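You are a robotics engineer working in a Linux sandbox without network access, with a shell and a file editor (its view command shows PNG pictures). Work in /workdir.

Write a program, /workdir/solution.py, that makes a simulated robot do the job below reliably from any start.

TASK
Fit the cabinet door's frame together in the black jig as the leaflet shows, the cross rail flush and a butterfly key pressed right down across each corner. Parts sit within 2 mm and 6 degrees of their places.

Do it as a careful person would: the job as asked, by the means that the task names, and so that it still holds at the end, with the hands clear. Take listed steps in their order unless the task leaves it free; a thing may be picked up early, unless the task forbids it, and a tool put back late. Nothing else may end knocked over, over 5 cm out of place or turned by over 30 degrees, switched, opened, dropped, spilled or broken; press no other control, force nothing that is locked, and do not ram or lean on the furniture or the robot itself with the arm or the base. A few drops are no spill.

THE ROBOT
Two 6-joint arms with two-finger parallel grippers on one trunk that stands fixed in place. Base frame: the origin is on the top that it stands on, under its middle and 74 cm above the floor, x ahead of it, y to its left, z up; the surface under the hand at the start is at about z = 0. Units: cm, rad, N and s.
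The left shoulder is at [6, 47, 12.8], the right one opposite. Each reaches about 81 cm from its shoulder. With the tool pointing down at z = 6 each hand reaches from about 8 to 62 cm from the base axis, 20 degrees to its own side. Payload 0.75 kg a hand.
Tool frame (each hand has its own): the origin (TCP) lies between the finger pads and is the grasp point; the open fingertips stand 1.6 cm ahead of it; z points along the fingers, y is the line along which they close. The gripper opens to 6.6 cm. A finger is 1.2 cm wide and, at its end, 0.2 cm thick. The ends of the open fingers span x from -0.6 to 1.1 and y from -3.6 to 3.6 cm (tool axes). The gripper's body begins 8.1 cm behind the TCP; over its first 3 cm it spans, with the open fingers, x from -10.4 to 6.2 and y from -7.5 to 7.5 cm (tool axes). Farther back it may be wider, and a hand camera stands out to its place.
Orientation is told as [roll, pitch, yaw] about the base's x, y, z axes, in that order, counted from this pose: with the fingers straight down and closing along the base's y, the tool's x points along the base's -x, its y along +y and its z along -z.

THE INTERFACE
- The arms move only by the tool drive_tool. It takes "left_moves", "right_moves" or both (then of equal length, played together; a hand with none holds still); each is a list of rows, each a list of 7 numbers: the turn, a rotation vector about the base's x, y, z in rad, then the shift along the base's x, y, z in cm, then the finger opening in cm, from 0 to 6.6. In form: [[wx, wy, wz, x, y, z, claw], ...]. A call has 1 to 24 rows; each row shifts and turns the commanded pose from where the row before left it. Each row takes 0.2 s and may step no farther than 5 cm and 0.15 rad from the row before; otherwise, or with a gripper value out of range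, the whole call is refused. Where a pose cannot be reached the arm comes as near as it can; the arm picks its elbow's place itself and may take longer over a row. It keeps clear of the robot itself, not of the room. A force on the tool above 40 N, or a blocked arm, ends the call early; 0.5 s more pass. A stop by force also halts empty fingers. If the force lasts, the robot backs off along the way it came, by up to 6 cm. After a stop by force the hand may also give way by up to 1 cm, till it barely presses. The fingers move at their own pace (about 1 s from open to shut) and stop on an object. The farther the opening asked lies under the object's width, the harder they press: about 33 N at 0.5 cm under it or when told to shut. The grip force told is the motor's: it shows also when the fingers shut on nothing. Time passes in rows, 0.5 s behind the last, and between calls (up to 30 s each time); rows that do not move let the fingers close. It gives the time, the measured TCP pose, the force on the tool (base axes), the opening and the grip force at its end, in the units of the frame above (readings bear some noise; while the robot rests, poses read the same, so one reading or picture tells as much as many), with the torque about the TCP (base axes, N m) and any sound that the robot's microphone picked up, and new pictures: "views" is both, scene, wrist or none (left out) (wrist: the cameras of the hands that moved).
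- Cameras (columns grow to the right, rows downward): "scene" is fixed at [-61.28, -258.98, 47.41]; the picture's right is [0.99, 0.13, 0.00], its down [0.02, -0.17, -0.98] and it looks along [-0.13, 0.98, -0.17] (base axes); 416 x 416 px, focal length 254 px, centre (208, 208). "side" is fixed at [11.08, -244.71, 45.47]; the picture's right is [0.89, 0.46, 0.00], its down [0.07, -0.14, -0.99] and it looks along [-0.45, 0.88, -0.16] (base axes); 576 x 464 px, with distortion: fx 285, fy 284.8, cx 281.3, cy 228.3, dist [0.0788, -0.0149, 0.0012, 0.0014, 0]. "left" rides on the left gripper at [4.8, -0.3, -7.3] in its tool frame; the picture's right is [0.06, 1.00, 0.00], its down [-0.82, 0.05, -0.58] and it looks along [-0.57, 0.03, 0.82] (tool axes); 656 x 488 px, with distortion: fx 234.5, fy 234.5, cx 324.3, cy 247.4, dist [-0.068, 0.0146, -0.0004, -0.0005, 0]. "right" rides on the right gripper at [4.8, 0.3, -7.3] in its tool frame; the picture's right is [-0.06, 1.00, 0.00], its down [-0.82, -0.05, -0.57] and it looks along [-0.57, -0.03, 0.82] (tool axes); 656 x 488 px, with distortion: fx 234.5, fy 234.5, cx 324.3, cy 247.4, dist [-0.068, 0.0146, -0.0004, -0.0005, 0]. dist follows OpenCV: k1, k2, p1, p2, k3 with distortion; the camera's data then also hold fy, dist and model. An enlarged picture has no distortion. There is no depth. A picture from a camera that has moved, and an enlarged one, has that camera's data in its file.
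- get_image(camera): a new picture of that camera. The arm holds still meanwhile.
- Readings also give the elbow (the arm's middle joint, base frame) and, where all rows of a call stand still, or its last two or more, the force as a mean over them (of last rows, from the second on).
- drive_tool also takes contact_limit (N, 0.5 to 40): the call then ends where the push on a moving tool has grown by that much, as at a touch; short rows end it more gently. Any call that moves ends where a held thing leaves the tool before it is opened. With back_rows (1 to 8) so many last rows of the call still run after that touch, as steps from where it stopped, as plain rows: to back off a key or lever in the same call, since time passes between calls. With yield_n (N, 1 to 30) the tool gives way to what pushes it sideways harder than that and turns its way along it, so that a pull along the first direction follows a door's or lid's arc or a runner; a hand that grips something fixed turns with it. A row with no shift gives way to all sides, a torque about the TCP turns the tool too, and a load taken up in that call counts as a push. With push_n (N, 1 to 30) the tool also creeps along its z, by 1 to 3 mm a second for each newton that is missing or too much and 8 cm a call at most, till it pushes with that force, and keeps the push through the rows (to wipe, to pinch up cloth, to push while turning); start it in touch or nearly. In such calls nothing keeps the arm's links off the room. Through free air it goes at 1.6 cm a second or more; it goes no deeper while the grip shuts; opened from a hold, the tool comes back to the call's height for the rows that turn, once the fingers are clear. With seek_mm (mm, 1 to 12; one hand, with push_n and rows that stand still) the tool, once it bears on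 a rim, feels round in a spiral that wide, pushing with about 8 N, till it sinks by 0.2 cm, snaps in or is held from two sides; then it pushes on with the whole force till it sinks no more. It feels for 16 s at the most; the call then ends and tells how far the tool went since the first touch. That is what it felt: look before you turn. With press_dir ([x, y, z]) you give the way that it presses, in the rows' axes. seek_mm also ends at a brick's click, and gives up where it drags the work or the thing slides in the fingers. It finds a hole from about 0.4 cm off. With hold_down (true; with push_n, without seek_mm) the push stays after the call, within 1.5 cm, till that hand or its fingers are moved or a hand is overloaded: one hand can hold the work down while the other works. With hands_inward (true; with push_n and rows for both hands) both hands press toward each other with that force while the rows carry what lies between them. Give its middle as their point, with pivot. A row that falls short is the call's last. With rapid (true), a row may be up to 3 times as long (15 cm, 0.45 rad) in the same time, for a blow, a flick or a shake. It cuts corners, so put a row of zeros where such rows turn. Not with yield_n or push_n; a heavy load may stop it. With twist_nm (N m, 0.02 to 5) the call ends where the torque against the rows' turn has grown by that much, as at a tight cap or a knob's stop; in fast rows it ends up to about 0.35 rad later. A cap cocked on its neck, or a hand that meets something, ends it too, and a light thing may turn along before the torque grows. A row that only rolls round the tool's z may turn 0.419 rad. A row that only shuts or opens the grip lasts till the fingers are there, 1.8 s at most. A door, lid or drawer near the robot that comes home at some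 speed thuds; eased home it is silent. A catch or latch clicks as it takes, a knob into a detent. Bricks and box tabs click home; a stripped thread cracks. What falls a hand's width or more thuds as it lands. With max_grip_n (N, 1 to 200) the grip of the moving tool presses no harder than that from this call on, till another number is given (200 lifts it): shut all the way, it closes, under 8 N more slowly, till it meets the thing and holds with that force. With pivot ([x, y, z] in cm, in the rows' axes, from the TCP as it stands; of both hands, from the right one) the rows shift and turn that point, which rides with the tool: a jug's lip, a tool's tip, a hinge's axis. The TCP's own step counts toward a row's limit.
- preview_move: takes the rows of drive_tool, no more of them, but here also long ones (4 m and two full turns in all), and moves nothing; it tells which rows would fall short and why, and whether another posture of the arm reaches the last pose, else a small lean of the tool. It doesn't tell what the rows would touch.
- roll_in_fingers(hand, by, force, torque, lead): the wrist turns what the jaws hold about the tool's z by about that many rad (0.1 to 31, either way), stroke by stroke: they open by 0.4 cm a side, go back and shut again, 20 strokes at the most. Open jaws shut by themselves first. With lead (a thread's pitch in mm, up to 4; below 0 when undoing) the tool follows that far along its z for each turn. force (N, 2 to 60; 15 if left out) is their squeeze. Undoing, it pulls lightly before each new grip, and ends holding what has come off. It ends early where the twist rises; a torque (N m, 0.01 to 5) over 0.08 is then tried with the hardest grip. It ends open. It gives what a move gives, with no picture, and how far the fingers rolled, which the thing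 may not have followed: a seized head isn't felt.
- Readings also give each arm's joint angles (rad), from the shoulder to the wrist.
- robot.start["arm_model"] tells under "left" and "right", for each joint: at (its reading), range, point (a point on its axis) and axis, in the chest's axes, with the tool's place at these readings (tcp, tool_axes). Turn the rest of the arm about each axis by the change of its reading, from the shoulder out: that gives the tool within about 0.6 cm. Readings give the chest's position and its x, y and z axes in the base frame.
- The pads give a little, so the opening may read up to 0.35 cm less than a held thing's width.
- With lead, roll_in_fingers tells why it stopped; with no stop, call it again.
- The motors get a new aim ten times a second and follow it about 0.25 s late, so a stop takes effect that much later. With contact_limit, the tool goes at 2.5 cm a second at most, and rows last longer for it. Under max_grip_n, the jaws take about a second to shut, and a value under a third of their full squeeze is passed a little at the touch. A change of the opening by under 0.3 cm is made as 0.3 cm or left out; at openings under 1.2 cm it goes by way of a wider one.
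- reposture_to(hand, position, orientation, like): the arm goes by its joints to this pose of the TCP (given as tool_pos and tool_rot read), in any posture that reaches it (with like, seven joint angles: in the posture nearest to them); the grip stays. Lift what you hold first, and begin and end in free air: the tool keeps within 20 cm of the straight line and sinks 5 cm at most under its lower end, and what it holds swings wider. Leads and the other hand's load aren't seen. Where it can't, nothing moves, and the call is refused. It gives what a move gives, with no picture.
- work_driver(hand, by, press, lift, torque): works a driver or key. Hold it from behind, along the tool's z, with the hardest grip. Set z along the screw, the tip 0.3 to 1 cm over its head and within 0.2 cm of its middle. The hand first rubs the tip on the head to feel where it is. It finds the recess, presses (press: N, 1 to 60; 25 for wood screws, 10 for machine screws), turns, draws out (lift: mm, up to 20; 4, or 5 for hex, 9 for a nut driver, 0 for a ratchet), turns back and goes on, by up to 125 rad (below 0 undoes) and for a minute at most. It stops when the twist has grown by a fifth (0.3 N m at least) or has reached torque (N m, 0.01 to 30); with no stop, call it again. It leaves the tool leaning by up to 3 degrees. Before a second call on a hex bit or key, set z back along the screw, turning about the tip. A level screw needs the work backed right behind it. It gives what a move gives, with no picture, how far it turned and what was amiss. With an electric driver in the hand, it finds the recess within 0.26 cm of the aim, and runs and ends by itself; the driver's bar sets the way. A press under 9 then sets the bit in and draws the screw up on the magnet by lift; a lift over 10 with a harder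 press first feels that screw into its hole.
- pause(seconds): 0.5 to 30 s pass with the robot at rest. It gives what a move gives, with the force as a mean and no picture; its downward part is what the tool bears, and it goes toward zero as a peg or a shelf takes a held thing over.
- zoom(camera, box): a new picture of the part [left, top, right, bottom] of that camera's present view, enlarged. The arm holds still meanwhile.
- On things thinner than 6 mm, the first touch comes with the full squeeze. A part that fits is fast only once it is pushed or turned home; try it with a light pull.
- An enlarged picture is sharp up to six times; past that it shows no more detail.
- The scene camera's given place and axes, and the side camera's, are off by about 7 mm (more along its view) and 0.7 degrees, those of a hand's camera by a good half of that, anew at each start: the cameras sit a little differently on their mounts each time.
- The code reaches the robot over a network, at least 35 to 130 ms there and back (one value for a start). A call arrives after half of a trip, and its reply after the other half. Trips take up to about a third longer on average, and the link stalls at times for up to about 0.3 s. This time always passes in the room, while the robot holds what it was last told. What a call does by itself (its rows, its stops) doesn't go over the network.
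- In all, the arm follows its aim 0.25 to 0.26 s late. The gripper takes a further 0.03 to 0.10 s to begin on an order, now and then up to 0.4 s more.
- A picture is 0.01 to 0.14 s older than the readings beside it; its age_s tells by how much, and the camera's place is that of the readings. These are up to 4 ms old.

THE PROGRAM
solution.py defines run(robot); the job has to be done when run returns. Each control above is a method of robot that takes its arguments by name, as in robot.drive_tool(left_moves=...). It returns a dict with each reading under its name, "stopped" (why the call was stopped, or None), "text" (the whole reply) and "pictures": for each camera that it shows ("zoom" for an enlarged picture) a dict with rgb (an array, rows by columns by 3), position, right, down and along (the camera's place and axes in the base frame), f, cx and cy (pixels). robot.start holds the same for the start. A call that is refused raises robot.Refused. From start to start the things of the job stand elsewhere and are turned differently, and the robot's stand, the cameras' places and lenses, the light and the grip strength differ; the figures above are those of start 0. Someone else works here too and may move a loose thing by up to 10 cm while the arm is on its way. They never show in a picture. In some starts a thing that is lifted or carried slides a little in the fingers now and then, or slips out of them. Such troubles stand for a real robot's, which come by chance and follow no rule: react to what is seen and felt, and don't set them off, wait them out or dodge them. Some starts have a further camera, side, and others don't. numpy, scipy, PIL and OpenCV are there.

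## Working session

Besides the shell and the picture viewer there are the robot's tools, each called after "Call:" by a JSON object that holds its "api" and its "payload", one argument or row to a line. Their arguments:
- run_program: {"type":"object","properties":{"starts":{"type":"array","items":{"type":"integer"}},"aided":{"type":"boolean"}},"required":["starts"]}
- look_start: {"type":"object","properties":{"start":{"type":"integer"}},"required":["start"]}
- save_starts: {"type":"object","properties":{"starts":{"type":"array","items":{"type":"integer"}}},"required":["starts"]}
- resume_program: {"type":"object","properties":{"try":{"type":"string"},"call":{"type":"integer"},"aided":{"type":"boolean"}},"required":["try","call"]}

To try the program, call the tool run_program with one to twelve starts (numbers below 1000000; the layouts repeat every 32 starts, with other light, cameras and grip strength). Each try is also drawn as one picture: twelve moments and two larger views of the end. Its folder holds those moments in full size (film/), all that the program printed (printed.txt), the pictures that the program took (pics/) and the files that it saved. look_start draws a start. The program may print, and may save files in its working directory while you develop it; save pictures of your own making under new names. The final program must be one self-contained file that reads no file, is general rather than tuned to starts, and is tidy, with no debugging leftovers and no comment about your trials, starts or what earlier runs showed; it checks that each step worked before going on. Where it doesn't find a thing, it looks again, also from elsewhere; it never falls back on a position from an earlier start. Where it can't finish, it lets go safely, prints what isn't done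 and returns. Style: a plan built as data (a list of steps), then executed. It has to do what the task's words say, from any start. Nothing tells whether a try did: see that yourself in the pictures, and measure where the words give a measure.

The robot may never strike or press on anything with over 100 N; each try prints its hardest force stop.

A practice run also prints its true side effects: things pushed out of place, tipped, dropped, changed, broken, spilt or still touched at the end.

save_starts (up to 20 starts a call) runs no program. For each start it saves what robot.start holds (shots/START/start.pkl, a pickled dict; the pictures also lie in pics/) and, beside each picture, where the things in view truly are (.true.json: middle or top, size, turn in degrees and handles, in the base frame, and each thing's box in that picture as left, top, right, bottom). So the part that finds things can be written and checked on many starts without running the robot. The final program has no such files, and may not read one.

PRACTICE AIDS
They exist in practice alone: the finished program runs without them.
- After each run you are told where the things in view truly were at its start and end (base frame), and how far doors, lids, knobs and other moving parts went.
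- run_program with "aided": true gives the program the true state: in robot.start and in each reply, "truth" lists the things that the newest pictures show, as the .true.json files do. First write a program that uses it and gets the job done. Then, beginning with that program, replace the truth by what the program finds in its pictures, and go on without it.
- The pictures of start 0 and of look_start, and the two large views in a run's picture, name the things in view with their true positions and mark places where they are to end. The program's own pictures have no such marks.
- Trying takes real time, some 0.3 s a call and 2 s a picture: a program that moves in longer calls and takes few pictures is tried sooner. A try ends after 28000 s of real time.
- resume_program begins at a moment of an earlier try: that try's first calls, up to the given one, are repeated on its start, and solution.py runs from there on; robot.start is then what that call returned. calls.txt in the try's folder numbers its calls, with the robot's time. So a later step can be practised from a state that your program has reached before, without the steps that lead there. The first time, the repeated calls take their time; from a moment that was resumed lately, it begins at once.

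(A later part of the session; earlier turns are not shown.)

```bash
cd /workdir && cat src/a_geometry.py src/b_vision.py
```

```text
"""Fit a cabinet door's frame together in its jig.

The jig's frame serves as the world: its origin is the middle of the jig's floor, x runs along the
door's short sides and y along its long rails. Lengths are in cm, angles in rad.

Both arms are first calibrated on the jig through their hand cameras. The parts are found in a top
view made of those cameras' pictures, and measured by fitting their edges.
"""
import contextlib
import itertools
from dataclasses import dataclass

import cv2
import numpy as np
from numpy.linalg import inv, norm
from scipy.optimize import least_squares
from scipy.spatial import ConvexHull
from scipy.spatial.transform import Rotation

UP = np.array([0.0, 0.0, 1.0])


class Trouble(Exception):
    """A step went wrong."""


class NoWay(Trouble):
    """An arm has not moved, for want of a way."""


# ---------------------------------------------------------------------------------------- poses

def pose(position=(0, 0, 0), turn=(0, 0, 0)):
    """4 x 4 pose from a position and a rotation vector, or a stack of poses from stacks."""
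    position, turn = np.broadcast_arrays(np.array(position, float), np.array(turn, float))
    result = np.zeros(position.shape[:-1] + (4, 4))
    turns = Rotation.from_rotvec(turn.reshape(-1, 3).copy()).as_matrix()
    result[..., :3, :3] = turns.reshape(position.shape + (3,))
    result[..., :3, 3] = position
    result[..., 3, 3] = 1
    return result


def level(x, y, z, yaw):
    return pose((x, y, z), UP * yaw)


def raised(frame, height):
    return pose(np.multiply.outer(height, UP)) @ frame


def rotvec(matrix):
    turns = Rotation.from_matrix(matrix[..., :3, :3].reshape(-1, 3, 3)).as_rotvec()
    return turns.reshape(matrix.shape[:-2] + (3,))


def twist(vector):
    return pose(vector[..., :3], vector[..., 3:])


def untwist(frame):
    return np.concatenate([frame[..., :3, 3], rotvec(frame)], -1)


def step_between(start, end):
    """Shift and turn from start to end, both along the axes in which the poses are given."""
    turn = rotvec(end[..., :3, :3] @ start[..., :3, :3].swapaxes(-1, -2))
    return np.concatenate([end[..., :3, 3] - start[..., :3, 3], turn], -1)


def apply(frame, points):
    return np.asarray(points) @ frame[..., :3, :3].swapaxes(-1, -2) + frame[..., None, :3, 3]


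def unit(vectors):
    return vectors / np.maximum(norm(vectors, axis=-1, keepdims=True), 1e-9)


def dot(a, b):
    return (a * b).sum(-1)


def wrap(angle):
    return (angle + np.pi) % (2 * np.pi) - np.pi


def yaw_of(frame):
    return np.arctan2(-frame[..., 0, 1], frame[..., 1, 1])


def tilt_of(frame):
    return np.arccos(np.clip(frame[..., 2, 2], -1, 1))


DOWN = pose(turn=(0, np.pi, 0))


# --------------------------------------------------------------------------------------- shapes

def block(corners):
    """A convex body as its bounding planes."""
    return np.unique(ConvexHull(corners).equations.round(6), axis=0)


def box(*values):
    """All combinations of the values given for each axis."""
    return list(itertools.product(*values))


def lattice(*ranges):
    """Points that fill a box."""
    return box(*(np.linspace(low, high, int((high - low) / 3) + 2) for low, high in ranges))


def circle(radius):
    angles = np.arange(16) * np.pi / 8
    return radius * np.c_[np.cos(angles), np.sin(angles)]


def upright(outline, bottom, top):
    return block([(*corner, z) for corner in outline for z in (bottom, top)])


def rectangle(xs, ys):
    return np.array([(xs[0], ys[0]), (xs[1], ys[0]), (xs[1], ys[1]), (xs[0], ys[1])])


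def mirrored(outline):
    """Complete the half of an outline that has x > 0."""
    outline = np.array(outline, float)
    return np.vstack([outline, outline[::-1] * (-1, 1)])


def ring(outline, z):
    """The sides of an outline at height z, anticlockwise: their ends and their normals."""
    corners = np.c_[np.reshape(outline, (-1, 2)), np.full(len(outline), z)]
    if np.cross(corners, np.roll(corners, -1, 0))[:, 2].sum() < 0:
        corners = corners[::-1]
    ends = np.roll(corners, -1, 0)
    return corners, ends, np.cross(unit(ends - corners), UP)


FACES = np.array([(0, 0, 1), (0, 0, -1), (0, 1, 0), (0, -1, 0)])  # that a part can lie on


class Shape:
    """Upright prisms (foot outline, top outline, bottom, top), kept as points along their edges,
    each with the normals of its two faces, and as convex blocks that hide and obstruct things.
    Of a dim shape, only the edges of the upper face show."""

    def __init__(self, prisms, bevel, spacing, pale=False, dim=False, blocks=None):
        edges = []
        for foot, head, bottom, top in prisms:
            edges += [(a, b, normal, UP) for a, b, normal in zip(*ring(head, top))]
            corners, ends, normals = ring(foot, bottom)
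            for a, b, normal, before in zip(corners, ends, normals, np.roll(normals, 1, 0)):
                edges.append((a, b, normal, -UP))
                if np.cross(before, normal)[2] > 0.6:
                    edges.append((a, a + (top - bottom) * UP, normal, before))
        samples = []
        for a, b, first, second in edges:
            count = int(norm(b - a) / spacing)
            for share in np.arange(1, count) / count:
                samples.append((a + share * (b - a), unit(b - a), first, second))
        self.points, self.along, self.first, self.second = np.array(samples).swapaxes(0, 1)
        self.tops = [np.array(head, float) for _, head, _, _ in prisms if len(head)]
        self.height = max(top for *_, top in prisms)
        self.bevel, self.pale, self.dim = bevel, pale, dim
        self.blocks = blocks or [upright(head, 0, self.height) for head in self.tops]

    def edges_from(self, eye, up):
        """Where the rounded edges appear from eye, the way across them, how far they face it,
        which bound the upper face, and where that, being better lit, is paler than the beyond."""
        sight, face = unit(eye - self.points), FACES[np.argmax(FACES @ (up + 0.3 * unit(eye)))]
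        middle = self.first + self.second
        upper = np.where((self.first @ face > self.second @ face)[:, None], self.first, self.second)
        seen = dot(upper, sight), dot(middle - upper, sight)
        across = unit(np.cross(self.along, sight))
        outward = across * np.sign(dot(across, middle))[:, None]
        bulge = np.where((np.minimum(*seen) > 0)[:, None], unit(middle), outward)
        core = self.points - self.bevel * middle / (1 + dot(self.first, self.second))[:, None]
        across[dot(across, middle - upper) < 0] *= -1
        return (core + self.bevel * bulge, across, np.maximum(*seen), upper @ face > 0.8,
                (upper @ up > 0.8) & (self.pale | (seen[1] > 0.1)))


THICKNESS, WIDTH, POCKET_FLOOR = 1.8, 4.0, 0.6
KEY_INSET = 2.2  # of a key's middle from the door's edges
DOOR_X, DOOR_Y = 19.0, 26.0
TABLE_Z = -1.5
BOARD = rectangle((-11.35, 11.35), (-14.85, 14.85))


def tumbled(turn):
    """A turn of a part about its middle."""
    return pose(UP * THICKNESS / 2, turn) @ pose(-UP * THICKNESS / 2)


def mitred_shape(length, socket):
    """A rail or side along x with its outer edge at -y and half a key pocket in each mitre."""
    half = WIDTH / 2
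    tip, heel = (length / 2, -half), (length / 2 - WIDTH, half)
    along, inward = unit(np.array([-1.0, 1.0])), unit(np.array([-1.0, -1.0]))
    pocket = [tip + (KEY_INSET * np.sqrt(2) + a) * along + b * inward
              for a, b in ((-0.49, 0), (-0.905, 1.535), (0.905, 1.535), (0.49, 0))]
    dovetail = [(0.855, half), (1.355, half - 2.01)] if socket else []
    top = mirrored([tip, *pocket, heel, *dovetail])
    return Shape([(mirrored([tip, heel]), top, 0, THICKNESS)], 0.05, 0.2, pale=True)


def cross_shape():
    """A bar along x with a dovetail on the upper half of each end."""
    bar = rectangle((-5.45, 5.45), (-1.29, 1.29))
    tail = np.array([(5.45, -0.78), (7.45, -1.29), (7.45, 1.29), (5.45, 0.78)])
    return Shape([(bar, mirrored([bar[1], *tail, bar[2]]), 0, THICKNESS),
                  *((foot, (), THICKNESS / 2, THICKNESS) for foot in (tail, -tail))],
                 0.04, 0.12, dim=True)


def key_shape():
    outline = [(1.5, -0.84), (1.5, 0.84), (0, 0.425), (-1.5, 0.84), (-1.5, -0.84), (0, -0.425)]
    return Shape([(outline, outline, 0, 2.0)], 0.05, 0.12)


def jig_shape():
    """Four corner stops and four square stops on a board."""
    corner = np.array([(9.55, 13.05), (5.31, 13.05), (5.31, 14.83),
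                       (11.33, 14.83), (11.33, 8.81), (9.55, 8.81)])
    square = rectangle((3.08, 5.48), (6.58, 8.98))
    solids = [box((5.31, 11.33), (13.05, 14.83), (0, 1.0)),
              box((9.55, 11.33), (8.81, 14.83), (0, 1.0)),
              box((3.08, 5.48), (6.58, 8.98), (0, 0.8))]
    prisms, blocks = [], [upright(BOARD, TABLE_Z, 0)]
    for signs in itertools.product((1, -1), repeat=2):
        prisms += [(corner * signs, corner * signs, 0, 1.0),
                   (square * signs, square * signs, 0, 0.8)]
        blocks += [block(np.multiply(solid, (*signs, 1))) for solid in solids]
    return Shape(prisms, 0.12, 0.3, pale=True, blocks=blocks)


JIG = jig_shape()
OVER_JIG = upright(BOARD, TABLE_Z, 5)
TABLE = upright(rectangle((-200, 200), (-200, 200)), -20, TABLE_Z)
SANDER = [upright(rectangle((-9.5, 14), (55, 79)), TABLE_Z, 8),  # the machine next to the jig
          upright(circle(3.5) + (2, 66), TABLE_Z, 19)]
FURNITURE = [TABLE, *SANDER, *JIG.blocks]


def placed_blocks(blocks, frame):
    return [planes @ inv(frame) for planes in blocks]


def flattened(blocks, factor):
    """The same blocks, for gaps in which the room above them counts so many times over."""
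    return [planes * np.where(planes[:, 2:3] > 0.9, factor, 1) for planes in blocks]


def gaps_to(blocks, points):
    """For each block, a lower bound on each point's distance from it; below 0 inside."""
    gaps = [(points @ planes[:, :3].T + planes[:, 3]).max(-1) for planes in blocks]
    return np.reshape(gaps, (len(blocks), *points.shape[:-1]))


def gap_to(blocks, points):
    return gaps_to(blocks, points).min(0, initial=np.inf)


def hidden_by(blocks, points, eye):
    """Which points have a block between them and the eye."""
    hidden = np.zeros(len(points), bool)
    for planes in blocks:
        here = points @ planes[:, :3].T + planes[:, 3]
        there = planes[:, :3] @ eye + planes[:, 3]
        crossing = here / np.where(here == there, 1e-9, here - there)
        enters = np.where(here > 0, np.where(there > 0, 2, crossing), 0).max(1)
        leaves = np.where((here <= 0) & (there > 0), crossing, 1).min(1)
        hidden |= (enters < leaves) & (leaves * norm(eye - points, axis=1) > 0.15)
    return hidden


def finger_corners(opening, side, margin=0.0):
    """One finger, in the tool's frame."""
    inner = opening / 2 - margin
    tip = box((-0.2 - margin, 0.9 + margin), (inner, opening / 2 + 0.2 + margin), [1.6 + margin])
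    root = box((-1.4 - margin, 3.65 + margin), (inner, opening / 2 + 2.0 + margin), [-7.3])
    return np.array(tip + root) * (1, side, 1)


TIP = np.array([0.35, 0, 1.6])
PALM = [lattice((-2.5, 4), (-7.5, 7.5), (-11, -7.5)),
        lattice((-10.4, 6.2), (-2.2, 2.2), (-13, -7.2)),
        lattice((-4, 4), (-4, 4), (-24, -16))]


def hand_blocks(opening):
    return [block(corners) for corners in (*PALM, *(finger_corners(opening, s) for s in (1, -1)))]


def hand_points(opening):
    """Points all over the hand, in the tool's frame."""
    fingers = np.array([finger_corners(opening, side) for side in (1, -1)])
    tips, roots = fingers[:, :4].reshape(-1, 3), fingers[:, 4:].reshape(-1, 3)
    shares = (0, 0.07, 0.15, 0.25, 0.4, 0.6, 0.8)
    return np.vstack(PALM + [tips + share * (roots - tips) for share in shares])


# --------------------------------------------------------------------------------------- vision

def camera_pose(picture):
    axes = np.column_stack([picture["right"], picture["down"], picture["along"]])
    return pose(picture["position"], rotvec(axes))


class View:
    """A picture from a hand's camera, placed in the world by that arm's calibration."""

    def __init__(self, arm, picture):
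        self.arm, self.width = arm, arm.width
        self.joints = arm.joints_for(camera_pose(picture) @ inv(arm.mount), arm.joints)
        self.image = cv2.GaussianBlur(picture["rgb"].astype(np.float32), (0, 0), 0.7)
        self.focal = picture["f"]
        self.centre = np.array([picture["cx"], picture["cy"]]) - 0.5
        self.distortion = picture.get("dist", np.zeros(5))
        self.refresh()

    def refresh(self):
        self.tool, self.camera = self.arm.tool(self.joints), self.arm.camera(self.joints)
        self.eye = self.camera[:3, 3]

    def project(self, points):
        local = (points - self.eye) @ self.camera[:3, :3]
        ray = local[..., :2] / np.maximum(local[..., 2:], 0.1)
        r2, xy = dot(ray, ray)[..., None], ray[..., :1] * ray[..., 1:]
        k1, k2, p1, p2, k3 = self.distortion
        bent = (ray * (1 + r2 * (k1 + r2 * (k2 + r2 * k3)))
                + 2 * xy * (p1, p2) + (r2 + 2 * ray ** 2) * (p2, p1))
        return self.focal * bent + self.centre

    def colours(self, points):
        """The colours at a table (rows x columns x 3) of points."""
        pixels = self.project(points).astype(np.float32)
        return cv2.remap(self.image, pixels, None, cv2.INTER_LINEAR,
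                         borderMode=cv2.BORDER_REPLICATE)

    def shows(self, points, screens=(), margin=0.25):
        """Which points are in the picture, clear of the fingers and of the blocks in screens."""
        pixels = self.project(points)
        shown = ((pixels > 4) & (pixels < np.subtract(self.image.shape[1::-1], 5))).all(1)
        fingers = [block(apply(self.tool, finger_corners(self.width, side, margin)))
                   for side in (1, -1)]
        shown[shown] = ~hidden_by([*fingers, *screens], points[shown], self.eye)
        return shown

    def match(self, shape, frame, screens, margin, radius):
        """Look across each visible edge point of a shape for the step in colour that it makes.

        Gives the points and the ways across (in the shape's frame), how far off the steps are,
        how strong they are, and the size of a pixel there."""
        eye = apply(inv(frame), self.eye)[0]
        points, across, facing, on_top, paler = shape.edges_from(eye, frame[2, :3])
        chosen = facing > np.clip(100 / self.focal, 0.12, 0.25)
        chosen &= on_top | (radius < 0.35 and not shape.dim)
        chosen[chosen] = self.shows(apply(frame, points[chosen]), screens, margin)
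        points, across, along = points[chosen], across[chosen], shape.along[chosen]
        if not len(points):
            return points, across, *np.zeros((3, 0))
        pixel = (apply(frame, points) - self.eye) @ self.camera[:3, 2] / self.focal
        reach = np.maximum(radius, 1.5 * pixel)[:, None]
        shares = np.linspace(-1, 1, 25)
        offsets, half = reach * shares, np.maximum(pixel[:, None], reach / 12)

        def profile(distances):
            line = points[:, None] + across[:, None] * distances[..., None]
            return sum(self.colours(apply(frame, line + (side * along)[:, None]))
                       for side in (-0.06, 0, 0.06)) / 3

        inner, outer = profile(offsets - half), profile(offsets + half)
        step = (inner - outer) / (20 + (inner + outer).mean((1, 2), keepdims=True) / 2)
        light = step.mean(2, keepdims=True)
        strength = norm(light + 2.5 * (step - light), axis=2)
        strength[paler[chosen]] *= light[paler[chosen], :, 0] > 0
        before, here, after = strength[:, :-2], strength[:, 1:-1], strength[:, 2:]
        peaks = here * (here >= before) * (here > after)
        merit = np.minimum(peaks, 0.2 + 0.2 * peaks) * np.exp(-shares[1:-1] ** 2)
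        best = np.arange(len(points)), merit.argmax(1)
        between = (before - after)[best] / np.minimum(2 * (before - 2 * here + after)[best], -1e-6)
        found = offsets[:, 1:-1][best] + np.clip(between, -0.5, 0.5) * reach[:, 0] / 12
        return points, across, found, peaks[best], pixel


@dataclass
class Fit:
    frame: np.ndarray        # the shape's pose
    information: np.ndarray  # inverse covariance of a twist in the shape's frame
    score: float             # the share of its visible edge points that the pictures bear out
    count: int               # how many edge points are visible

    @property
    def evidence(self):
        return (self.score - 0.5) * self.count


def fit(shape, start, views, spread, radii, screens=(), margin=0.25):
    """Move a shape from start, where it lies to within spread (a twist), onto the pictured edges,
    looking for them within each of the radii in turn, but not within margin of the fingers."""
    prior, frame = np.diag(1 / np.square(spread)), start
    for radius in radii:
        points, across, found, strength, pixel = (
            np.concatenate(column) for column in
            zip(*(view.match(shape, frame, screens, margin, radius) for view in views)))
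        jacobian = np.c_[across, np.cross(points, across)]
        noise = np.hypot(0.5 * pixel, max(0.02, 0.2 * radius))
        so_far, change = untwist(inv(start) @ frame), np.zeros(6)
        for loose in (4, 3, 2, 1.5, 1.5):
            misfit = (found - jacobian @ change) / noise
            weights = (strength > 0.03) / (1 + (misfit / loose) ** 2) ** 2 / (4 * noise ** 2)
            information = jacobian.T @ (weights[:, None] * jacobian)
            change = np.linalg.solve(information + prior,
                                     jacobian.T @ (weights * found) - prior @ so_far)
        frame = frame @ twist(change)
    agrees = (strength > 0.05) & (abs(found - jacobian @ change) < 1.3 * noise)
    return Fit(frame, information, agrees.sum() / max(len(agrees), 1), len(agrees))


class Grid:
    """Square cells on a level plane; a map over them has y down its rows and x along them."""

    def __init__(self, low, high, z, cell):
        xs, ys = (np.arange(a, b, cell) for a, b in zip(low[:2], high[:2]))
        self.points = np.dstack([*np.meshgrid(xs, ys), np.full((len(ys), len(xs)), z)])
        self.cell = cell

    def paint(self, view, screens=()):
        """What a view shows of the plane, and where it shows it."""
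        shown = view.shows(self.points.reshape(-1, 3), screens).reshape(self.points.shape[:2])
        return view.colours(self.points), shown

    def stencil(self, outlines, yaw, radius, scale=1.0):
        """The outlines turned by yaw, filled in on a square of cells."""
        size = int(radius / self.cell)
        stencil = np.zeros((2 * size + 1, 2 * size + 1), np.uint8)
        turn = level(0, 0, 0, yaw)[:2, :2] * scale / self.cell
        corners = [np.int32(np.round((outline @ turn.T + size) * 16)) for outline in outlines]
        return cv2.fillPoly(stencil, corners, 1, shift=4).astype(np.float32)


def spot_jig(view, around):
    """Where the jig's pattern of pale stops on a dark board best fits a view, and how well."""
    grid = Grid(around - 45, around + 45, around[2], 0.4)
    colours, shown = grid.paint(view)
    light = np.log(colours.mean(2) + 10)
    light = np.where(shown, np.clip(light - np.median(light[shown]), -0.4, 0.4), 0)
    light = cv2.GaussianBlur(light.astype(np.float32), (0, 0), 1.2)
    best = (-np.inf, None)
    for yaw, scale in itertools.product(np.arange(-15, 15) * np.pi / 30, (0.9, 1.0, 1.1)):
        stops = grid.stencil(JIG.tops, yaw, 21, scale)
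        board = grid.stencil([BOARD], yaw, 21, scale) * (1 - stops)
        near = cv2.dilate(stops, np.ones((9, 9))) * board
        kernel = 2 * stops / stops.sum() - board / board.sum() - near / near.sum()
        scores = cv2.filter2D(light, -1, kernel, borderType=cv2.BORDER_CONSTANT)
        if scores.max() > best[0]:
            spot = grid.points[np.unravel_index(scores.argmax(), scores.shape)]
            spot = view.eye + (spot - view.eye) / scale
            best = (scores.max(), level(*(spot - JIG.height * UP), yaw))
    return best
```

```bash
cd /workdir && cat src/b_finding.py src/c_arm.py
```

```text
# ------------------------------------------------------------------------------- finding things

ON_EDGE = box((np.pi / 2, -np.pi / 2), [0], [0])
ON_END = rotvec(pose(turn=np.outer(np.arange(6) * np.pi / 6, UP)) @ pose(turn=(0, np.pi / 2, 0)))
BAR_FALLS = (*box([0], np.add.outer((0, np.pi), (0, 0.1, -0.1, 0.22, -0.22)).flat, [0]), *ON_EDGE)
KEY_FALLS = (*box((0, 0.5, -0.5), (0, 0.4, -0.4), (0, 0.4, -0.4)), *ON_EDGE, *ON_END)


@dataclass
class Grip:
    yaw: float   # of the hand against the part
    span: float  # the part's width between the fingers
    slack: tuple = (0.4, 0.1, 0.4, 0.012, 0.08, 0.012)  # how it may shift and turn there
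    cost: float = 0


@dataclass(eq=False)
class Kind:
    name: str
    shape: Shape
    count: int
    approach: tuple               # the stations on its way in, as (y, z) from its place
    grips: tuple                  # the first serves to fit it, the others only to lay it elsewhere
    grip_spots: tuple = (0,)      # where along it the fingers may hold it
    grip_height: float = 0.45     # of the fingertips over its underside
    most_lean: float = 0.75       # of the hand, about the line along which the fingers close
    turns: tuple = (0,)           # the turns about the vertical that leave it the same
    tight_way: float = np.pi / 2  # the direction in which its fit is the closest
    guided: tuple = (0.7, 0.7)    # from how far over it on its place guides it, along x and y
    home: tuple = (0.18, 0.3)     # how far over its place it may be let go, at first and at last
    proud: float = 0              # how far it may stand out for a press to take it home
    falls: tuple = BAR_FALLS      # the turns that a fall may leave it with


LOOSELY = (0.3, 0.3, 0.4, 0.1, 0.1, 0.1)
RAIL = Kind("long rail", mitred_shape(DOOR_Y, True), 2, ((0, 1.35),), (Grip(0, WIDTH),),
            grip_spots=(-1.3, 1.3, -3, 3, -5, 5))
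# A side comes in from outside, just over the stops, so that its mitres push the rails into line.
SIDE = Kind("short side", mitred_shape(DOOR_X, False), 2, ((-0.35, 2.15), (-0.35, 1.5), (0, 1.35)),
            (Grip(0, WIDTH),), grip_spots=(0, -1.5, 1.5, -3, 3))
CROSS = Kind("cross rail", cross_shape(), 1, ((0, 2.15),), (Grip(0, 2.58),),
             grip_spots=(0, -1.5, 1.5, -3, 3), turns=(0, np.pi), tight_way=0,
             guided=(1.5, 0.6), home=(0.18, 0.6), proud=1.1)
KEY = Kind("butterfly key", key_shape(), 4, ((0, 1.55),),
           (Grip(np.pi / 2, 3.0, (0.1, 0.4, 0.4, 0.02, 0.012, 0.03)), Grip(0, 1.45, LOOSELY, 0.4),
            Grip(np.pi / 2 + 0.5, 3.4, LOOSELY, 2), Grip(np.pi / 2 - 0.5, 3.4, LOOSELY, 2)),
           grip_height=1.1, most_lean=1.05, turns=(0, np.pi), tight_way=0, guided=(0.9, 0.9),
           home=(0.7, 0.8), proud=0.65, falls=KEY_FALLS)
KINDS = (RAIL, SIDE, CROSS, KEY)


@dataclass(eq=False)
class Part:
    kind: Kind
    frame: np.ndarray
    seen: Fit = None  # by which it was found

    @property
    def blocks(self):
        return placed_blocks(self.kind.shape.blocks, self.frame)

    @property
    def points(self):
        return apply(self.frame, self.kind.shape.points)

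    @property
    def roll(self):
        """By how many quarter turns about its length it lies on another face than it should."""
        return round(np.arctan2(self.frame[2, 1], self.frame[2, 2]) / (np.pi / 2))


def blocks_of(parts):
    return [planes for part in parts for planes in part.blocks]


def distinct(parts):
    """The parts without those that overlap an earlier one of the same wood."""
    kept = []
    for part in parts:
        shape = part.kind.shape
        core = apply(part.frame, shape.points * (0.8, 0.5, 0) + UP * shape.height / 2)
        if all((gap_to(other.blocks, core) < 0).mean() < 0.2
               for other in kept if other.kind.shape.pale == shape.pale):
            kept.append(part)
    return kept


class TopView:
    """The table from above, merged from the views that look the most steeply down on each spot."""

    def __init__(self, views, low, high):
        self.grid, self.views = Grid(low, high, TABLE_Z + THICKNESS, 0.2), views
        total, weights = 0, 1e-9
        for view in views:
            colours, shown = self.grid.paint(view)
            weight = (shown * unit(view.eye - self.grid.points)[..., 2] ** 12)[..., None]
            total, weights = total + colours * weight, weights + weight
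        shown = weights[..., 0] > 1e-4
        bare = shown & (gap_to([OVER_JIG], self.grid.points) > 1)
        colours = total / weights
        colours[~shown] = usual = np.median(colours[bare], axis=0)
        table = cv2.medianBlur(np.where(bare[..., None], colours, usual).astype(np.uint8), 101)
        red, green, blue = cv2.split(np.log((colours + 10) / (table + 10.0)).astype(np.float32))
        self.light = (red + green + blue) / 3
        self.red = 2 * red - green - blue
        self.white = np.log(colours.min(2) + 10).astype(np.float32)

    def spots(self, likeness, outlines, yaws, least):
        """Scores and poses, best first, at which outlines enclose a patch of high likeness."""
        radius = norm(np.vstack(outlines), axis=1).max() + 1.5
        best, turns = np.zeros((2, *likeness.shape))
        for yaw in yaws:
            inside = self.grid.stencil(outlines, yaw, radius)
            around = cv2.dilate(inside, np.ones((9, 9))) - inside
            scores = cv2.filter2D(likeness, -1, inside / inside.sum() - around / around.sum(),
                                  borderType=cv2.BORDER_CONSTANT)
            turns, best = np.where(scores > best, yaw, turns), np.maximum(scores, best)
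        while best.max() > least:
            cell = np.unravel_index(best.argmax(), best.shape)
            yield best[cell], level(*self.grid.points[cell][:2], TABLE_Z, turns[cell])
            best[norm(self.grid.points - self.grid.points[cell], axis=2) < 2.5] = 0

    def spots_of(self, kind, least, scale=1.0, doubtful=False):
        """Where the wood and the outline of a kind show. doubtful cells count neither way."""
        if kind.shape.pale:
            likeness = np.where(doubtful, np.float32(0.4), np.clip(self.light / 0.3, 0, 1))
        else:
            likeness = np.clip(self.red / 0.3, 0, 1) * (self.light < 0.05) * (self.red < 0.6)
        yaws = np.arange(0, 2 * np.pi / len(kind.turns), 0.08 if kind.shape.pale else 0.12)
        return self.spots(likeness, [scale * top for top in kind.shape.tops], yaws, least)

    def flat_parts(self, barred):
        """The parts that lie flat on the table outside the barred blocks, the surest first."""
        candidates = []
        for kind in KINDS:
            spots = ((likeness, frame) for likeness, frame in self.spots_of(kind, 0.4)
                     if gap_to(barred, frame[:3, 3] + UP) > 0)
            for likeness, frame in itertools.islice(spots, 8 * kind.count):
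                points = Part(kind, frame).points[::5]
                views = sorted(self.views, key=lambda view: (
                    view.shows(points) * unit(view.eye - points)[:, 2] ** 2).sum())
                fits = [fit(kind.shape, frame, [view], (1, 1, 0.1, 0.01, 0.01, 0.1),
                            (0.8, 0.5, 0.3, 0.2)) for view in views[-3:]]
                weights = [rank * (seen.count + 1) for rank, seen in enumerate(fits, 1)]
                score = np.average([seen.score for seen in fits], weights=weights)
                if score > 0.68 and likeness * score > 0.46:
                    seen = max(fits, key=lambda seen: seen.evidence)
                    candidates.append((likeness * score, Part(kind, seen.frame, seen)))
        return [part for _, part in sorted(candidates, key=lambda candidate: -candidate[0])]

    def fallen_parts(self, kind, views, known):
        """The parts of a kind that may lie here in any way, on the table or on the known things,
        as views from different sides show them."""
        eye, shape, spread = self.views[0].eye, kind.shape, (1, 1, 1, 0.2, 0.2, 0.2)
        screens = JIG.blocks + blocks_of(known)
        solid = [TABLE, *JIG.blocks, *placed_blocks(screens, pose(UP * (POCKET_FLOOR - THICKNESS)))]
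        doubtful = hidden_by(screens, self.grid.points.reshape(-1, 3), eye)
        spots = self.spots_of(kind, 0.2, 1.06, doubtful.reshape(self.light.shape))
        middle = self.grid.points.mean((0, 1))
        spots = sorted(itertools.islice(spots, 20),
                       key=lambda spot: 0.015 * norm(spot[1][:3, 3] - middle) - spot[0])
        for _, spot in spots[:8]:
            sight = spot[:3, 3] + THICKNESS * UP - eye
            for top, fall in itertools.product((0.3, 1.5, 2.7, 3.8), kind.falls):
                under = eye + sight * (top - eye[2]) / sight[2] - shape.height * UP
                start = level(*under, yaw_of(spot)) @ tumbled(fall)
                seen = fit(shape, start, views, spread, (1, 0.7, 0.5), screens)
                if seen.score > 0.6:
                    seen = fit(shape, seen.frame, views, spread, (0.3, 0.2, 0.2), screens)
                    part = Part(kind, seen.frame, seen)
                    if (seen.score > 0.65 and seen.count > 0.35 * len(shape.points)
                            and norm(seen.frame[2, :3] - start[2, :3]) < 0.3
                            and gap_to(solid, part.points).min() > -0.3
                            and gap_to([TABLE, *screens], part.points).min() < 0.5):
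                        yield part

    def tall_things(self):
        """Blocks around the leaflet, found by its white foot behind the jig, and the red sleeve."""
        edge = np.clip((self.white - np.roll(self.white, 6, axis=1)) / 0.15, -1, 1)
        feet = self.spots(edge, [rectangle((0, 1.2), (-21, 21))], np.arange(-0.3, 0.3, 0.02), 0.5)
        feet = (frame for _, frame in feet if 12.6 < frame[0, 3] < 25)
        wedge = block([(x, y, z) for x, z in ((-1, 0), (12.5, 27), (20, 0)) for y in (-22.5, 22.5)])
        sleeves = self.spots(np.clip(self.red / 0.4 - 1, 0, 1), [circle(2.1)], [0], 0.4)
        return ([wedge @ inv(frame) for frame in itertools.islice(feet, 1)]
                + [upright(circle(3.2), 0, 8) @ inv(frame) for _, frame in sleeves])


# ------------------------------------------------------------------------------------------ arm

OPEN = 6.6
MOVING = [0, 1, 3, 4, 5, 6]  # of the seven joints in the readings
REACH = 45  # at which the shoulder's sag and friction are given; they grow with it
SAG = np.array([0, -0.018, -0.013, 0, 0, 0])  # a joint's lag under the arm's weight
SAG_GAIN = np.array([0.6, 0.9, 0.4, 0.4, 0.3, 0.4])
FRICTION = np.array([0.004, 0.011, 0.009, 0.002, 0.002, 0.002])  # a joint's lag behind its aim
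STIFFNESS = 25000  # of the big joints, in N cm per rad
MOST_TRIM = np.array([0.3, 0.3, 0, 0, 0, 0.03])  # by which the wrist is aimed past its goal
# Spread of the calibration: base shift and turn, joint offsets, camera shift and turn.
CALIBRATION_SPREAD = np.array([5, 5, 2, 0.003, 0.003, 0.3, 0.001, 0.02, 0.02, 0.07, 0.07, 0.07,
                               0.4, 0.4, 0.6, 0.01, 0.01, 0.01])
AMPLE_PLAY, LEAST_PLAY = 0.07, 0.02  # to a joint's limit: where the arm works, and on its way


def wrist_of(tool):
    return tool[..., :3, 3] - 20 * tool[..., :3, 2]


class Arm:
    """One arm: its kinematics, its calibration against the jig, and its moves."""

    def __init__(self, robot, side):
        self.robot, self.side = robot, side
        start = robot.start
        model, chest = start["arm_model"][side], np.array(start["chest position"])
        self.zero, self.limits = np.array(model["at"])[MOVING], np.array(model["range"])[MOVING]
        self.axes = unit(np.array(model["axis"])[MOVING])
        self.sense = np.sign(self.axes[0, 2])
        self.pivots = np.array(model["point"])[MOVING] + chest
        self.tool_at_zero = pose(model["tcp"] + chest, rotvec(np.transpose(model["tool_axes"])))
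        self.joints, self.opening = self.zero, OPEN
        self.read(start)
        self.aim, self.sag = self.joints, SAG.copy()
        self.trim, self.pushed, self.idle_force = np.zeros(6), 0.0, 0.0
        self.mount = inv(self.chain(self.joints)[0]) @ camera_pose(start["pictures"][side])
        self.base, self.calibration, self.sightings = np.eye(4), np.zeros(18), []
        self.mishaps = []  # poses of the tool at which something went wrong

    # Kinematics

    def chain(self, joints):
        """The tool's pose in the base frame as the robot reads it, and its Jacobian."""
        turns = pose(turn=self.axes * (joints - self.zero)[..., None])
        turns[..., :3, 3] = self.pivots - dot(turns[..., :3, :3], self.pivots[:, None])
        links = np.stack(list(itertools.accumulate(np.moveaxis(turns, -3, 0), np.matmul)), -3)
        axes = dot(links[..., :3, :3], self.axes[:, None])
        pivots = dot(links[..., :3, :3], self.pivots[:, None]) + links[..., :3, 3]
        tool = links[..., -1, :, :] @ self.tool_at_zero
        jacobian = np.concatenate([np.cross(axes, tool[..., None, :3, 3] - pivots), axes], -1)
        return tool, jacobian.swapaxes(-1, -2)

    def joints_for(self, target, joints):
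        """Invert the chain, starting from the joints given."""
        for _ in range(25):
            tool, jacobian = self.chain(joints)
            flipped = jacobian.swapaxes(-1, -2)
            change = np.linalg.solve(flipped @ jacobian + 1e-6 * np.eye(6),
                                     flipped @ step_between(tool, target)[..., None])[..., 0]
            joints = joints + change / np.maximum(1, abs(change).max(-1, keepdims=True) / 0.3)
            if abs(change).max() < 1e-6:
                break
        return joints

    def tool(self, joints=None, calibration=None):
        """The tool's true pose in the world."""
        joints = self.joints if joints is None else joints
        calibration = self.calibration if calibration is None else calibration
        return self.base @ twist(calibration[:6]) @ self.chain(joints + calibration[6:12])[0]

    def camera(self, joints, calibration=None):
        calibration = self.calibration if calibration is None else calibration
        return self.tool(joints, calibration) @ self.mount @ twist(calibration[12:])

    @property
    def origin(self):
        """The base frame in the world."""
        return self.base @ twist(self.calibration[:6])

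    @property
    def shoulder(self):
        return apply(self.origin, self.pivots[1])[0]

    @property
    def rest(self):
        """A pose of the tool that is high up and out of the other arm's way."""
        outwards = pose(self.pivots[1], 0.8 * np.sign(self.pivots[1, 1]) * UP)
        return self.origin @ outwards @ pose((27, 0, 19)) @ DOWN

    def solve(self, goals):
        """Joints for true poses of the tool, and the play that they leave to their limits."""
        targets = inv(self.origin) @ goals
        wrist = wrist_of(targets) - self.pivots[1]
        bearing = np.arctan2(wrist[..., 1], wrist[..., 0])
        seed = np.zeros(bearing.shape + (6,)) + (0, 0.3, 1.5, 0, 1.3, 0)
        seed[..., 0] = self.sense * bearing
        seed[..., 5] = self.sense * wrap(bearing - yaw_of(targets))
        joints = self.joints_for(targets, seed)
        reached = norm(step_between(self.chain(joints)[0], targets), axis=-1) < 0.01
        joints = joints - self.calibration[6:12]
        play = np.minimum(joints - self.limits[:, 0], self.limits[:, 1] - joints).min(-1)
        play = np.min([play, (joints[..., 2] - 0.4) / 3, (joints[..., 4] - 0.1) / 2], axis=0)
        return joints, np.where(reached, play, -1)

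    def learn(self, view, seen):
        """Recalibrate, given where the jig appears in a view. Like postures count the most."""
        covariance = inv(seen.information + np.diag([0.1] * 3 + [30] * 3))
        self.sightings.append((view.joints, inv(seen.frame) @ view.camera, covariance))
        joints, cameras, covariances = map(np.array, zip(*self.sightings))
        doubt = 0.01 + 0.05 * np.minimum(norm(joints - view.joints, axis=1), 1)
        floor = np.diag([1, 1, 1] + [0.003] * 3) * doubt[:, None, None] ** 2
        weights = inv(np.linalg.cholesky(covariances + floor))

        def misfit(calibration):
            errors = untwist(self.camera(joints, calibration) @ inv(cameras))
            return np.r_[dot(weights, errors[:, None]).ravel(), calibration / CALIBRATION_SPREAD]

        self.calibration = least_squares(misfit, self.calibration, x_scale=CALIBRATION_SPREAD,
                                         loss="soft_l1", f_scale=3).x
        view.refresh()

    # Readings and pictures

    def read(self, reply):
        turn = Rotation.from_euler("xyz", reply[self.side + "_tool_rot"]).as_rotvec()
        self.joints = self.joints_for(pose(reply[self.side + "_tool_pos"], turn) @ DOWN,
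                                      np.array(reply[self.side + "_joint angles"])[MOVING])
        self.width = reply[self.side + "_grip_width"]
        self.force = reply[self.side + "_contact_force"][2]

    @property
    def give(self):
        """By how much the tool yields to each newton from below."""
        return np.square(self.chain(self.joints)[1][2]).sum() / STIFFNESS

    @property
    def push(self):
        """How hard the tool bears down. Friction can feign that in the force as read and in the
        way that the tool has failed to make, so both have to tell of it."""
        return min(self.force - self.idle_force + 1, self.pushed / self.give)

    def look(self):
        view = View(self, self.robot.get_image(camera=self.side)["pictures"][self.side])
        self.joints = view.joints
        return view

    def zoom(self, view, points):
        """An enlarged picture of the part of a view that holds the points."""
        size = np.array(view.image.shape[1::-1])
        pixels = np.clip(view.project(points), 0, size)
        half = np.maximum(np.ptp(pixels, axis=0) / 2 + 10, size / 10)
        middle = np.clip((pixels.min(0) + pixels.max(0)) / 2, half, size - half)
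        corners = np.clip([middle - half, middle + half], 0, size).astype(int)
        reply = self.robot.zoom(camera=self.side, box=corners.ravel().tolist())
        return View(self, reply["pictures"]["zoom"])

    # Moves

    def drive(self, aims, **options):
        """Lead the joints' aims through a list."""
        tools = self.chain(np.vstack([self.aim, aims]))[0]
        rows = []
        for step in step_between(tools[:-1], tools[1:]):
            count = int(max(norm(step[:3]) / 4.5, norm(step[3:]) / 0.14)) + 1
            rows += [[*map(float, np.roll(step, 3) / count), float(self.opening)]] * count
        for first in range(0, len(rows), 24):
            moves = {self.side + "_moves": rows[first:first + 24]}
            reply = self.robot.drive_tool(**moves, **options)
            self.read(reply)
            if reply["stopped"] or "out of reach" in reply["text"]:
                self.aim = self.joints
                self.mishaps.append(self.tool(aims[-1]))
                raise Trouble(f"the {self.side} arm was stopped ({reply['stopped']})")
        self.aim = aims[-1]

    def take_command(self):
        """Give the arm a pose outright, so that the aim which rows count from is known."""
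        here, self.aim = self.chain(self.joints)[0], self.joints
        outwards = unit((here[:3, 3] - self.pivots[1]) * (1, 1, 0))
        for up, out in ((1, 0), (1, -2), (2, 2), (2, -6), (4, 4)):
            goal = pose(up * UP + out * outwards) @ here
            angles = Rotation.from_matrix((goal @ DOWN)[:3, :3]).as_euler("xyz")
            with contextlib.suppress(self.robot.Refused):
                self.read(self.robot.reposture_to(
                    hand=self.side, position=goal[:3, 3].tolist(), orientation=angles.tolist(),
                    like=np.insert(self.joints, 2, 0).tolist()))
                self.aim = self.joints_for(goal, self.joints)
                return

    def burden(self, joints):
        """By what factor the sag and the friction of each joint have grown."""
        burden = np.ones(joints.shape)
        burden[..., 1] = abs(self.chain(joints)[1][..., 2, 1]) / REACH
        return burden

    def follow(self, path, trend=0):
        """Go through free air along a list of joint values, leading each joint by its sag and its
        friction, ready to go on by trend. Where the joints end up tells more about the sag."""
        trail = np.vstack([self.joints, path])
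        lead = np.tanh((np.diff(trail, axis=0) + trend) / 0.002)
        burden = self.burden(path)
        aims = path + burden * (self.sag + FRICTION * lead)
        self.drive([*aims, aims[-1]])
        self.trim, self.pushed, self.idle_force = np.zeros(6), 0.0, np.clip(self.force, 0, 5)
        way = np.round(lead[-1]) * ((self.joints - trail[-2]) * lead[-1] > 0.001)
        lag = (self.aim - self.joints) / burden[-1] - self.sag
        lag -= np.where(way, way * FRICTION, np.clip(lag, -FRICTION, FRICTION))
        self.sag = np.clip(self.sag + SAG_GAIN * lag, SAG - 0.025, SAG + 0.025)

    def relax(self):
        """Take the strain out of the arm, so that it doesn't spring when it is set free."""
        self.drive([self.joints + self.burden(self.joints) * self.sag] * 2)

    def creep(self, miss, sink, wiggle=None):
        """A small step: down by sink, and sideways to make up for a miss. That is left to the
        wrist, which hardly sticks. A wiggle goes from there to either side and back. The way
        down that the tool fails to make adds up in pushed: it bears on something."""
        jacobian, height = self.chain(self.joints + self.calibration[6:12])[1], self.tool()[2, 3]

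        def by_wrist(step):
            wanted = (*step[:2] @ self.origin[:2, :2], step[5])
            return np.r_[0, 0, 0, np.linalg.solve(jacobian[[0, 1, 5], 3:], wanted)]

        self.trim = np.clip(self.trim + 0.5 * miss, -MOST_TRIM, MOST_TRIM)
        aim = np.r_[self.aim[:3], (self.joints + self.sag)[3:]] + by_wrist(miss + self.trim)
        aim += np.linalg.solve(jacobian, (0, 0, -sink - jacobian[2] @ (aim - self.aim), 0, 0, 0))
        if wiggle is None:
            self.drive([aim, aim])
        else:
            swings = (0.5, 1, 1, 0.5, 0, -0.5, -1, -1, -0.5, 0, 0)
            self.drive(aim + np.outer(swings, by_wrist(wiggle)))
        self.pushed = max(0, self.pushed + sink + self.tool()[2, 3] - height)

    def miss(self, goal, held):
        """The step that takes a frame which rides on the tool to a goal."""
        return step_between(self.tool() @ held, goal)

    def close_in(self, goal, held):
        """Come down most of the way to a goal below, which sets the sticky joints going."""
        for share in (0.7, 0.5):
            above = -self.miss(goal, held)[2]
            if above > 0.6:
                heights = share * above - np.array([0, 1.5])
                (here, below), play = self.solve(raised(goal, heights) @ inv(held))
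                if play.min() < 0:
                    raise NoWay(f"the {self.side} arm is at the end of its reach")
                self.follow(here[None], below - here)

    def lower(self, goal, held, within, lever):
        """Creep down to a goal, or to a touch just above it, and on until it is met sideways, also
        at a lever's distance."""
        for _ in range(16):
            miss = self.miss(goal, held)
            down = -miss[2] < (0.12 if self.push < 6 else 0.5)
            if down and np.hypot(norm(miss[:2]), lever * miss[5]) < within:
                break
            if self.push > 16:
                raise Trouble(f"something is under the {self.side} hand")
            self.creep(miss, 0 if down else min(-0.7 * miss[2], 0.4))

    def line(self, start, goal, pull=0.0):
        """Poses from start to goal that swing the wrist about the shoulder, drawn in by pull."""
        turned = np.diff(self.solve(np.array([start, goal]))[0], axis=0)[0] * self.sense
        wrists = wrist_of(np.array([start, goal])) - self.shoulder
        radii, bearings = np.hypot(*wrists.T[:2]), np.arctan2(wrists[:, 1], wrists[:, 0])
        swing, spin = turned[0], turned[0] - turned[5]
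        swing += wrap(bearings[1] - bearings[0] - swing)
        spin += wrap(yaw_of(goal) - yaw_of(start) - spin)
        lean = rotvec(level(0, 0, 0, -spin) @ goal @ inv(start))
        length = norm([swing * radii.mean(), np.ptp(radii) + 2 * abs(pull), np.ptp(wrists[:, 2])])
        count = int(max(length / 2.5, (abs(spin) + norm(lean)) / 0.1)) + 2
        share = np.arange(1, count + 1) / count
        share -= np.sin(2 * np.pi * share) / (4 * np.pi)
        radius = np.interp(share, (0, 1), radii) - pull * np.sin(np.pi * share)
        bearing = bearings[0] + swing * share
        frames = pose(turn=np.outer(share * spin, UP)) @ pose(turn=np.outer(share, lean)) @ start
        wrists = self.shoulder[:2] + radius[:, None] * np.c_[np.cos(bearing), np.sin(bearing)]
        frames[:, :2, 3] += wrists - wrist_of(frames)[:, :2]
        frames[:, 2, 3] = np.interp(share, (0, 1), (start[2, 3], goal[2, 3]))
        return frames

    def route(self, start, goal, points, obstacles, lowest):
        """Joints along a way that keeps points of the tool's frame off the obstacles, and between
        its ends above the height lowest, or None."""
        ends = np.array([start, goal])
        margins = np.minimum(0.8, gaps_to(obstacles, apply(ends, points)).min((1, 2)) - 0.1)
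        bottoms = apply(ends, points)[..., 2].min(1)
        for height, pull in itertools.product((lowest, 4, 10, 22), (0, 6, -6, 12, -12, 20)):
            stations = [start, *raised(ends, np.maximum(height - bottoms, 0)), goal]
            legs = [self.line(a, b, p) for a, b, p in zip(stations, stations[1:], (0, pull, 0))
                    if p or not np.allclose(a, b)]
            frames = np.vstack(legs or [[goal]])
            if all(gaps_to(obstacles, apply(frames, points)).min((1, 2)) > margins):
                path, play = self.solve(frames)
                if (play[len(play) // 4:].min() > 0 and play.min() > -0.5 and play[-1] > LEAST_PLAY
                        and abs(np.diff(path, axis=0)).max(initial=0) < 0.6):
                    return path
        return None

    def lift(self, height):
        """Go straight up, as far as the arm reaches."""
        path, play = self.solve(raised(self.tool(), np.linspace(0, height, int(height / 1.2) + 2)))
        self.follow(path[1:][play[1:] > -0.02] if play[1] > -0.02 else self.joints[None])

    def slide(self, goal):
        """Go straight to a pose nearby."""
        path, play = self.solve(self.line(self.tool(), goal))
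        if play.min() < -0.02:
            raise NoWay(f"the {self.side} arm is at the end of its reach")
        self.follow(path)

    def grip(self, opening):
        self.opening = opening
        try:
            self.drive([self.aim] * 2)
        except Trouble:
            self.take_command()

    def viewpoints(self, target, distance, turn, slant):
        """Poses within reach, turned from straight down, that show target. The first are those
        that lean outwards by slant."""
        away = target - self.shoulder
        lean, way = np.array(box(np.arange(0, 1.1, 0.1), (0, 1, -1, 2, -2, np.pi))).T
        heading = np.arctan2(away[1], away[0]) + way
        leans = pose(target, lean[:, None] * np.c_[np.sin(heading), -np.cos(heading), 0 * lean])
        goals = leans @ pose(turn=turn) @ DOWN @ pose((-2, 0, -distance))
        goals = goals[np.argsort(abs(lean - slant) + 0.15 * abs(way))]
        return goals[self.solve(goals)[1] > AMPLE_PLAY]
```

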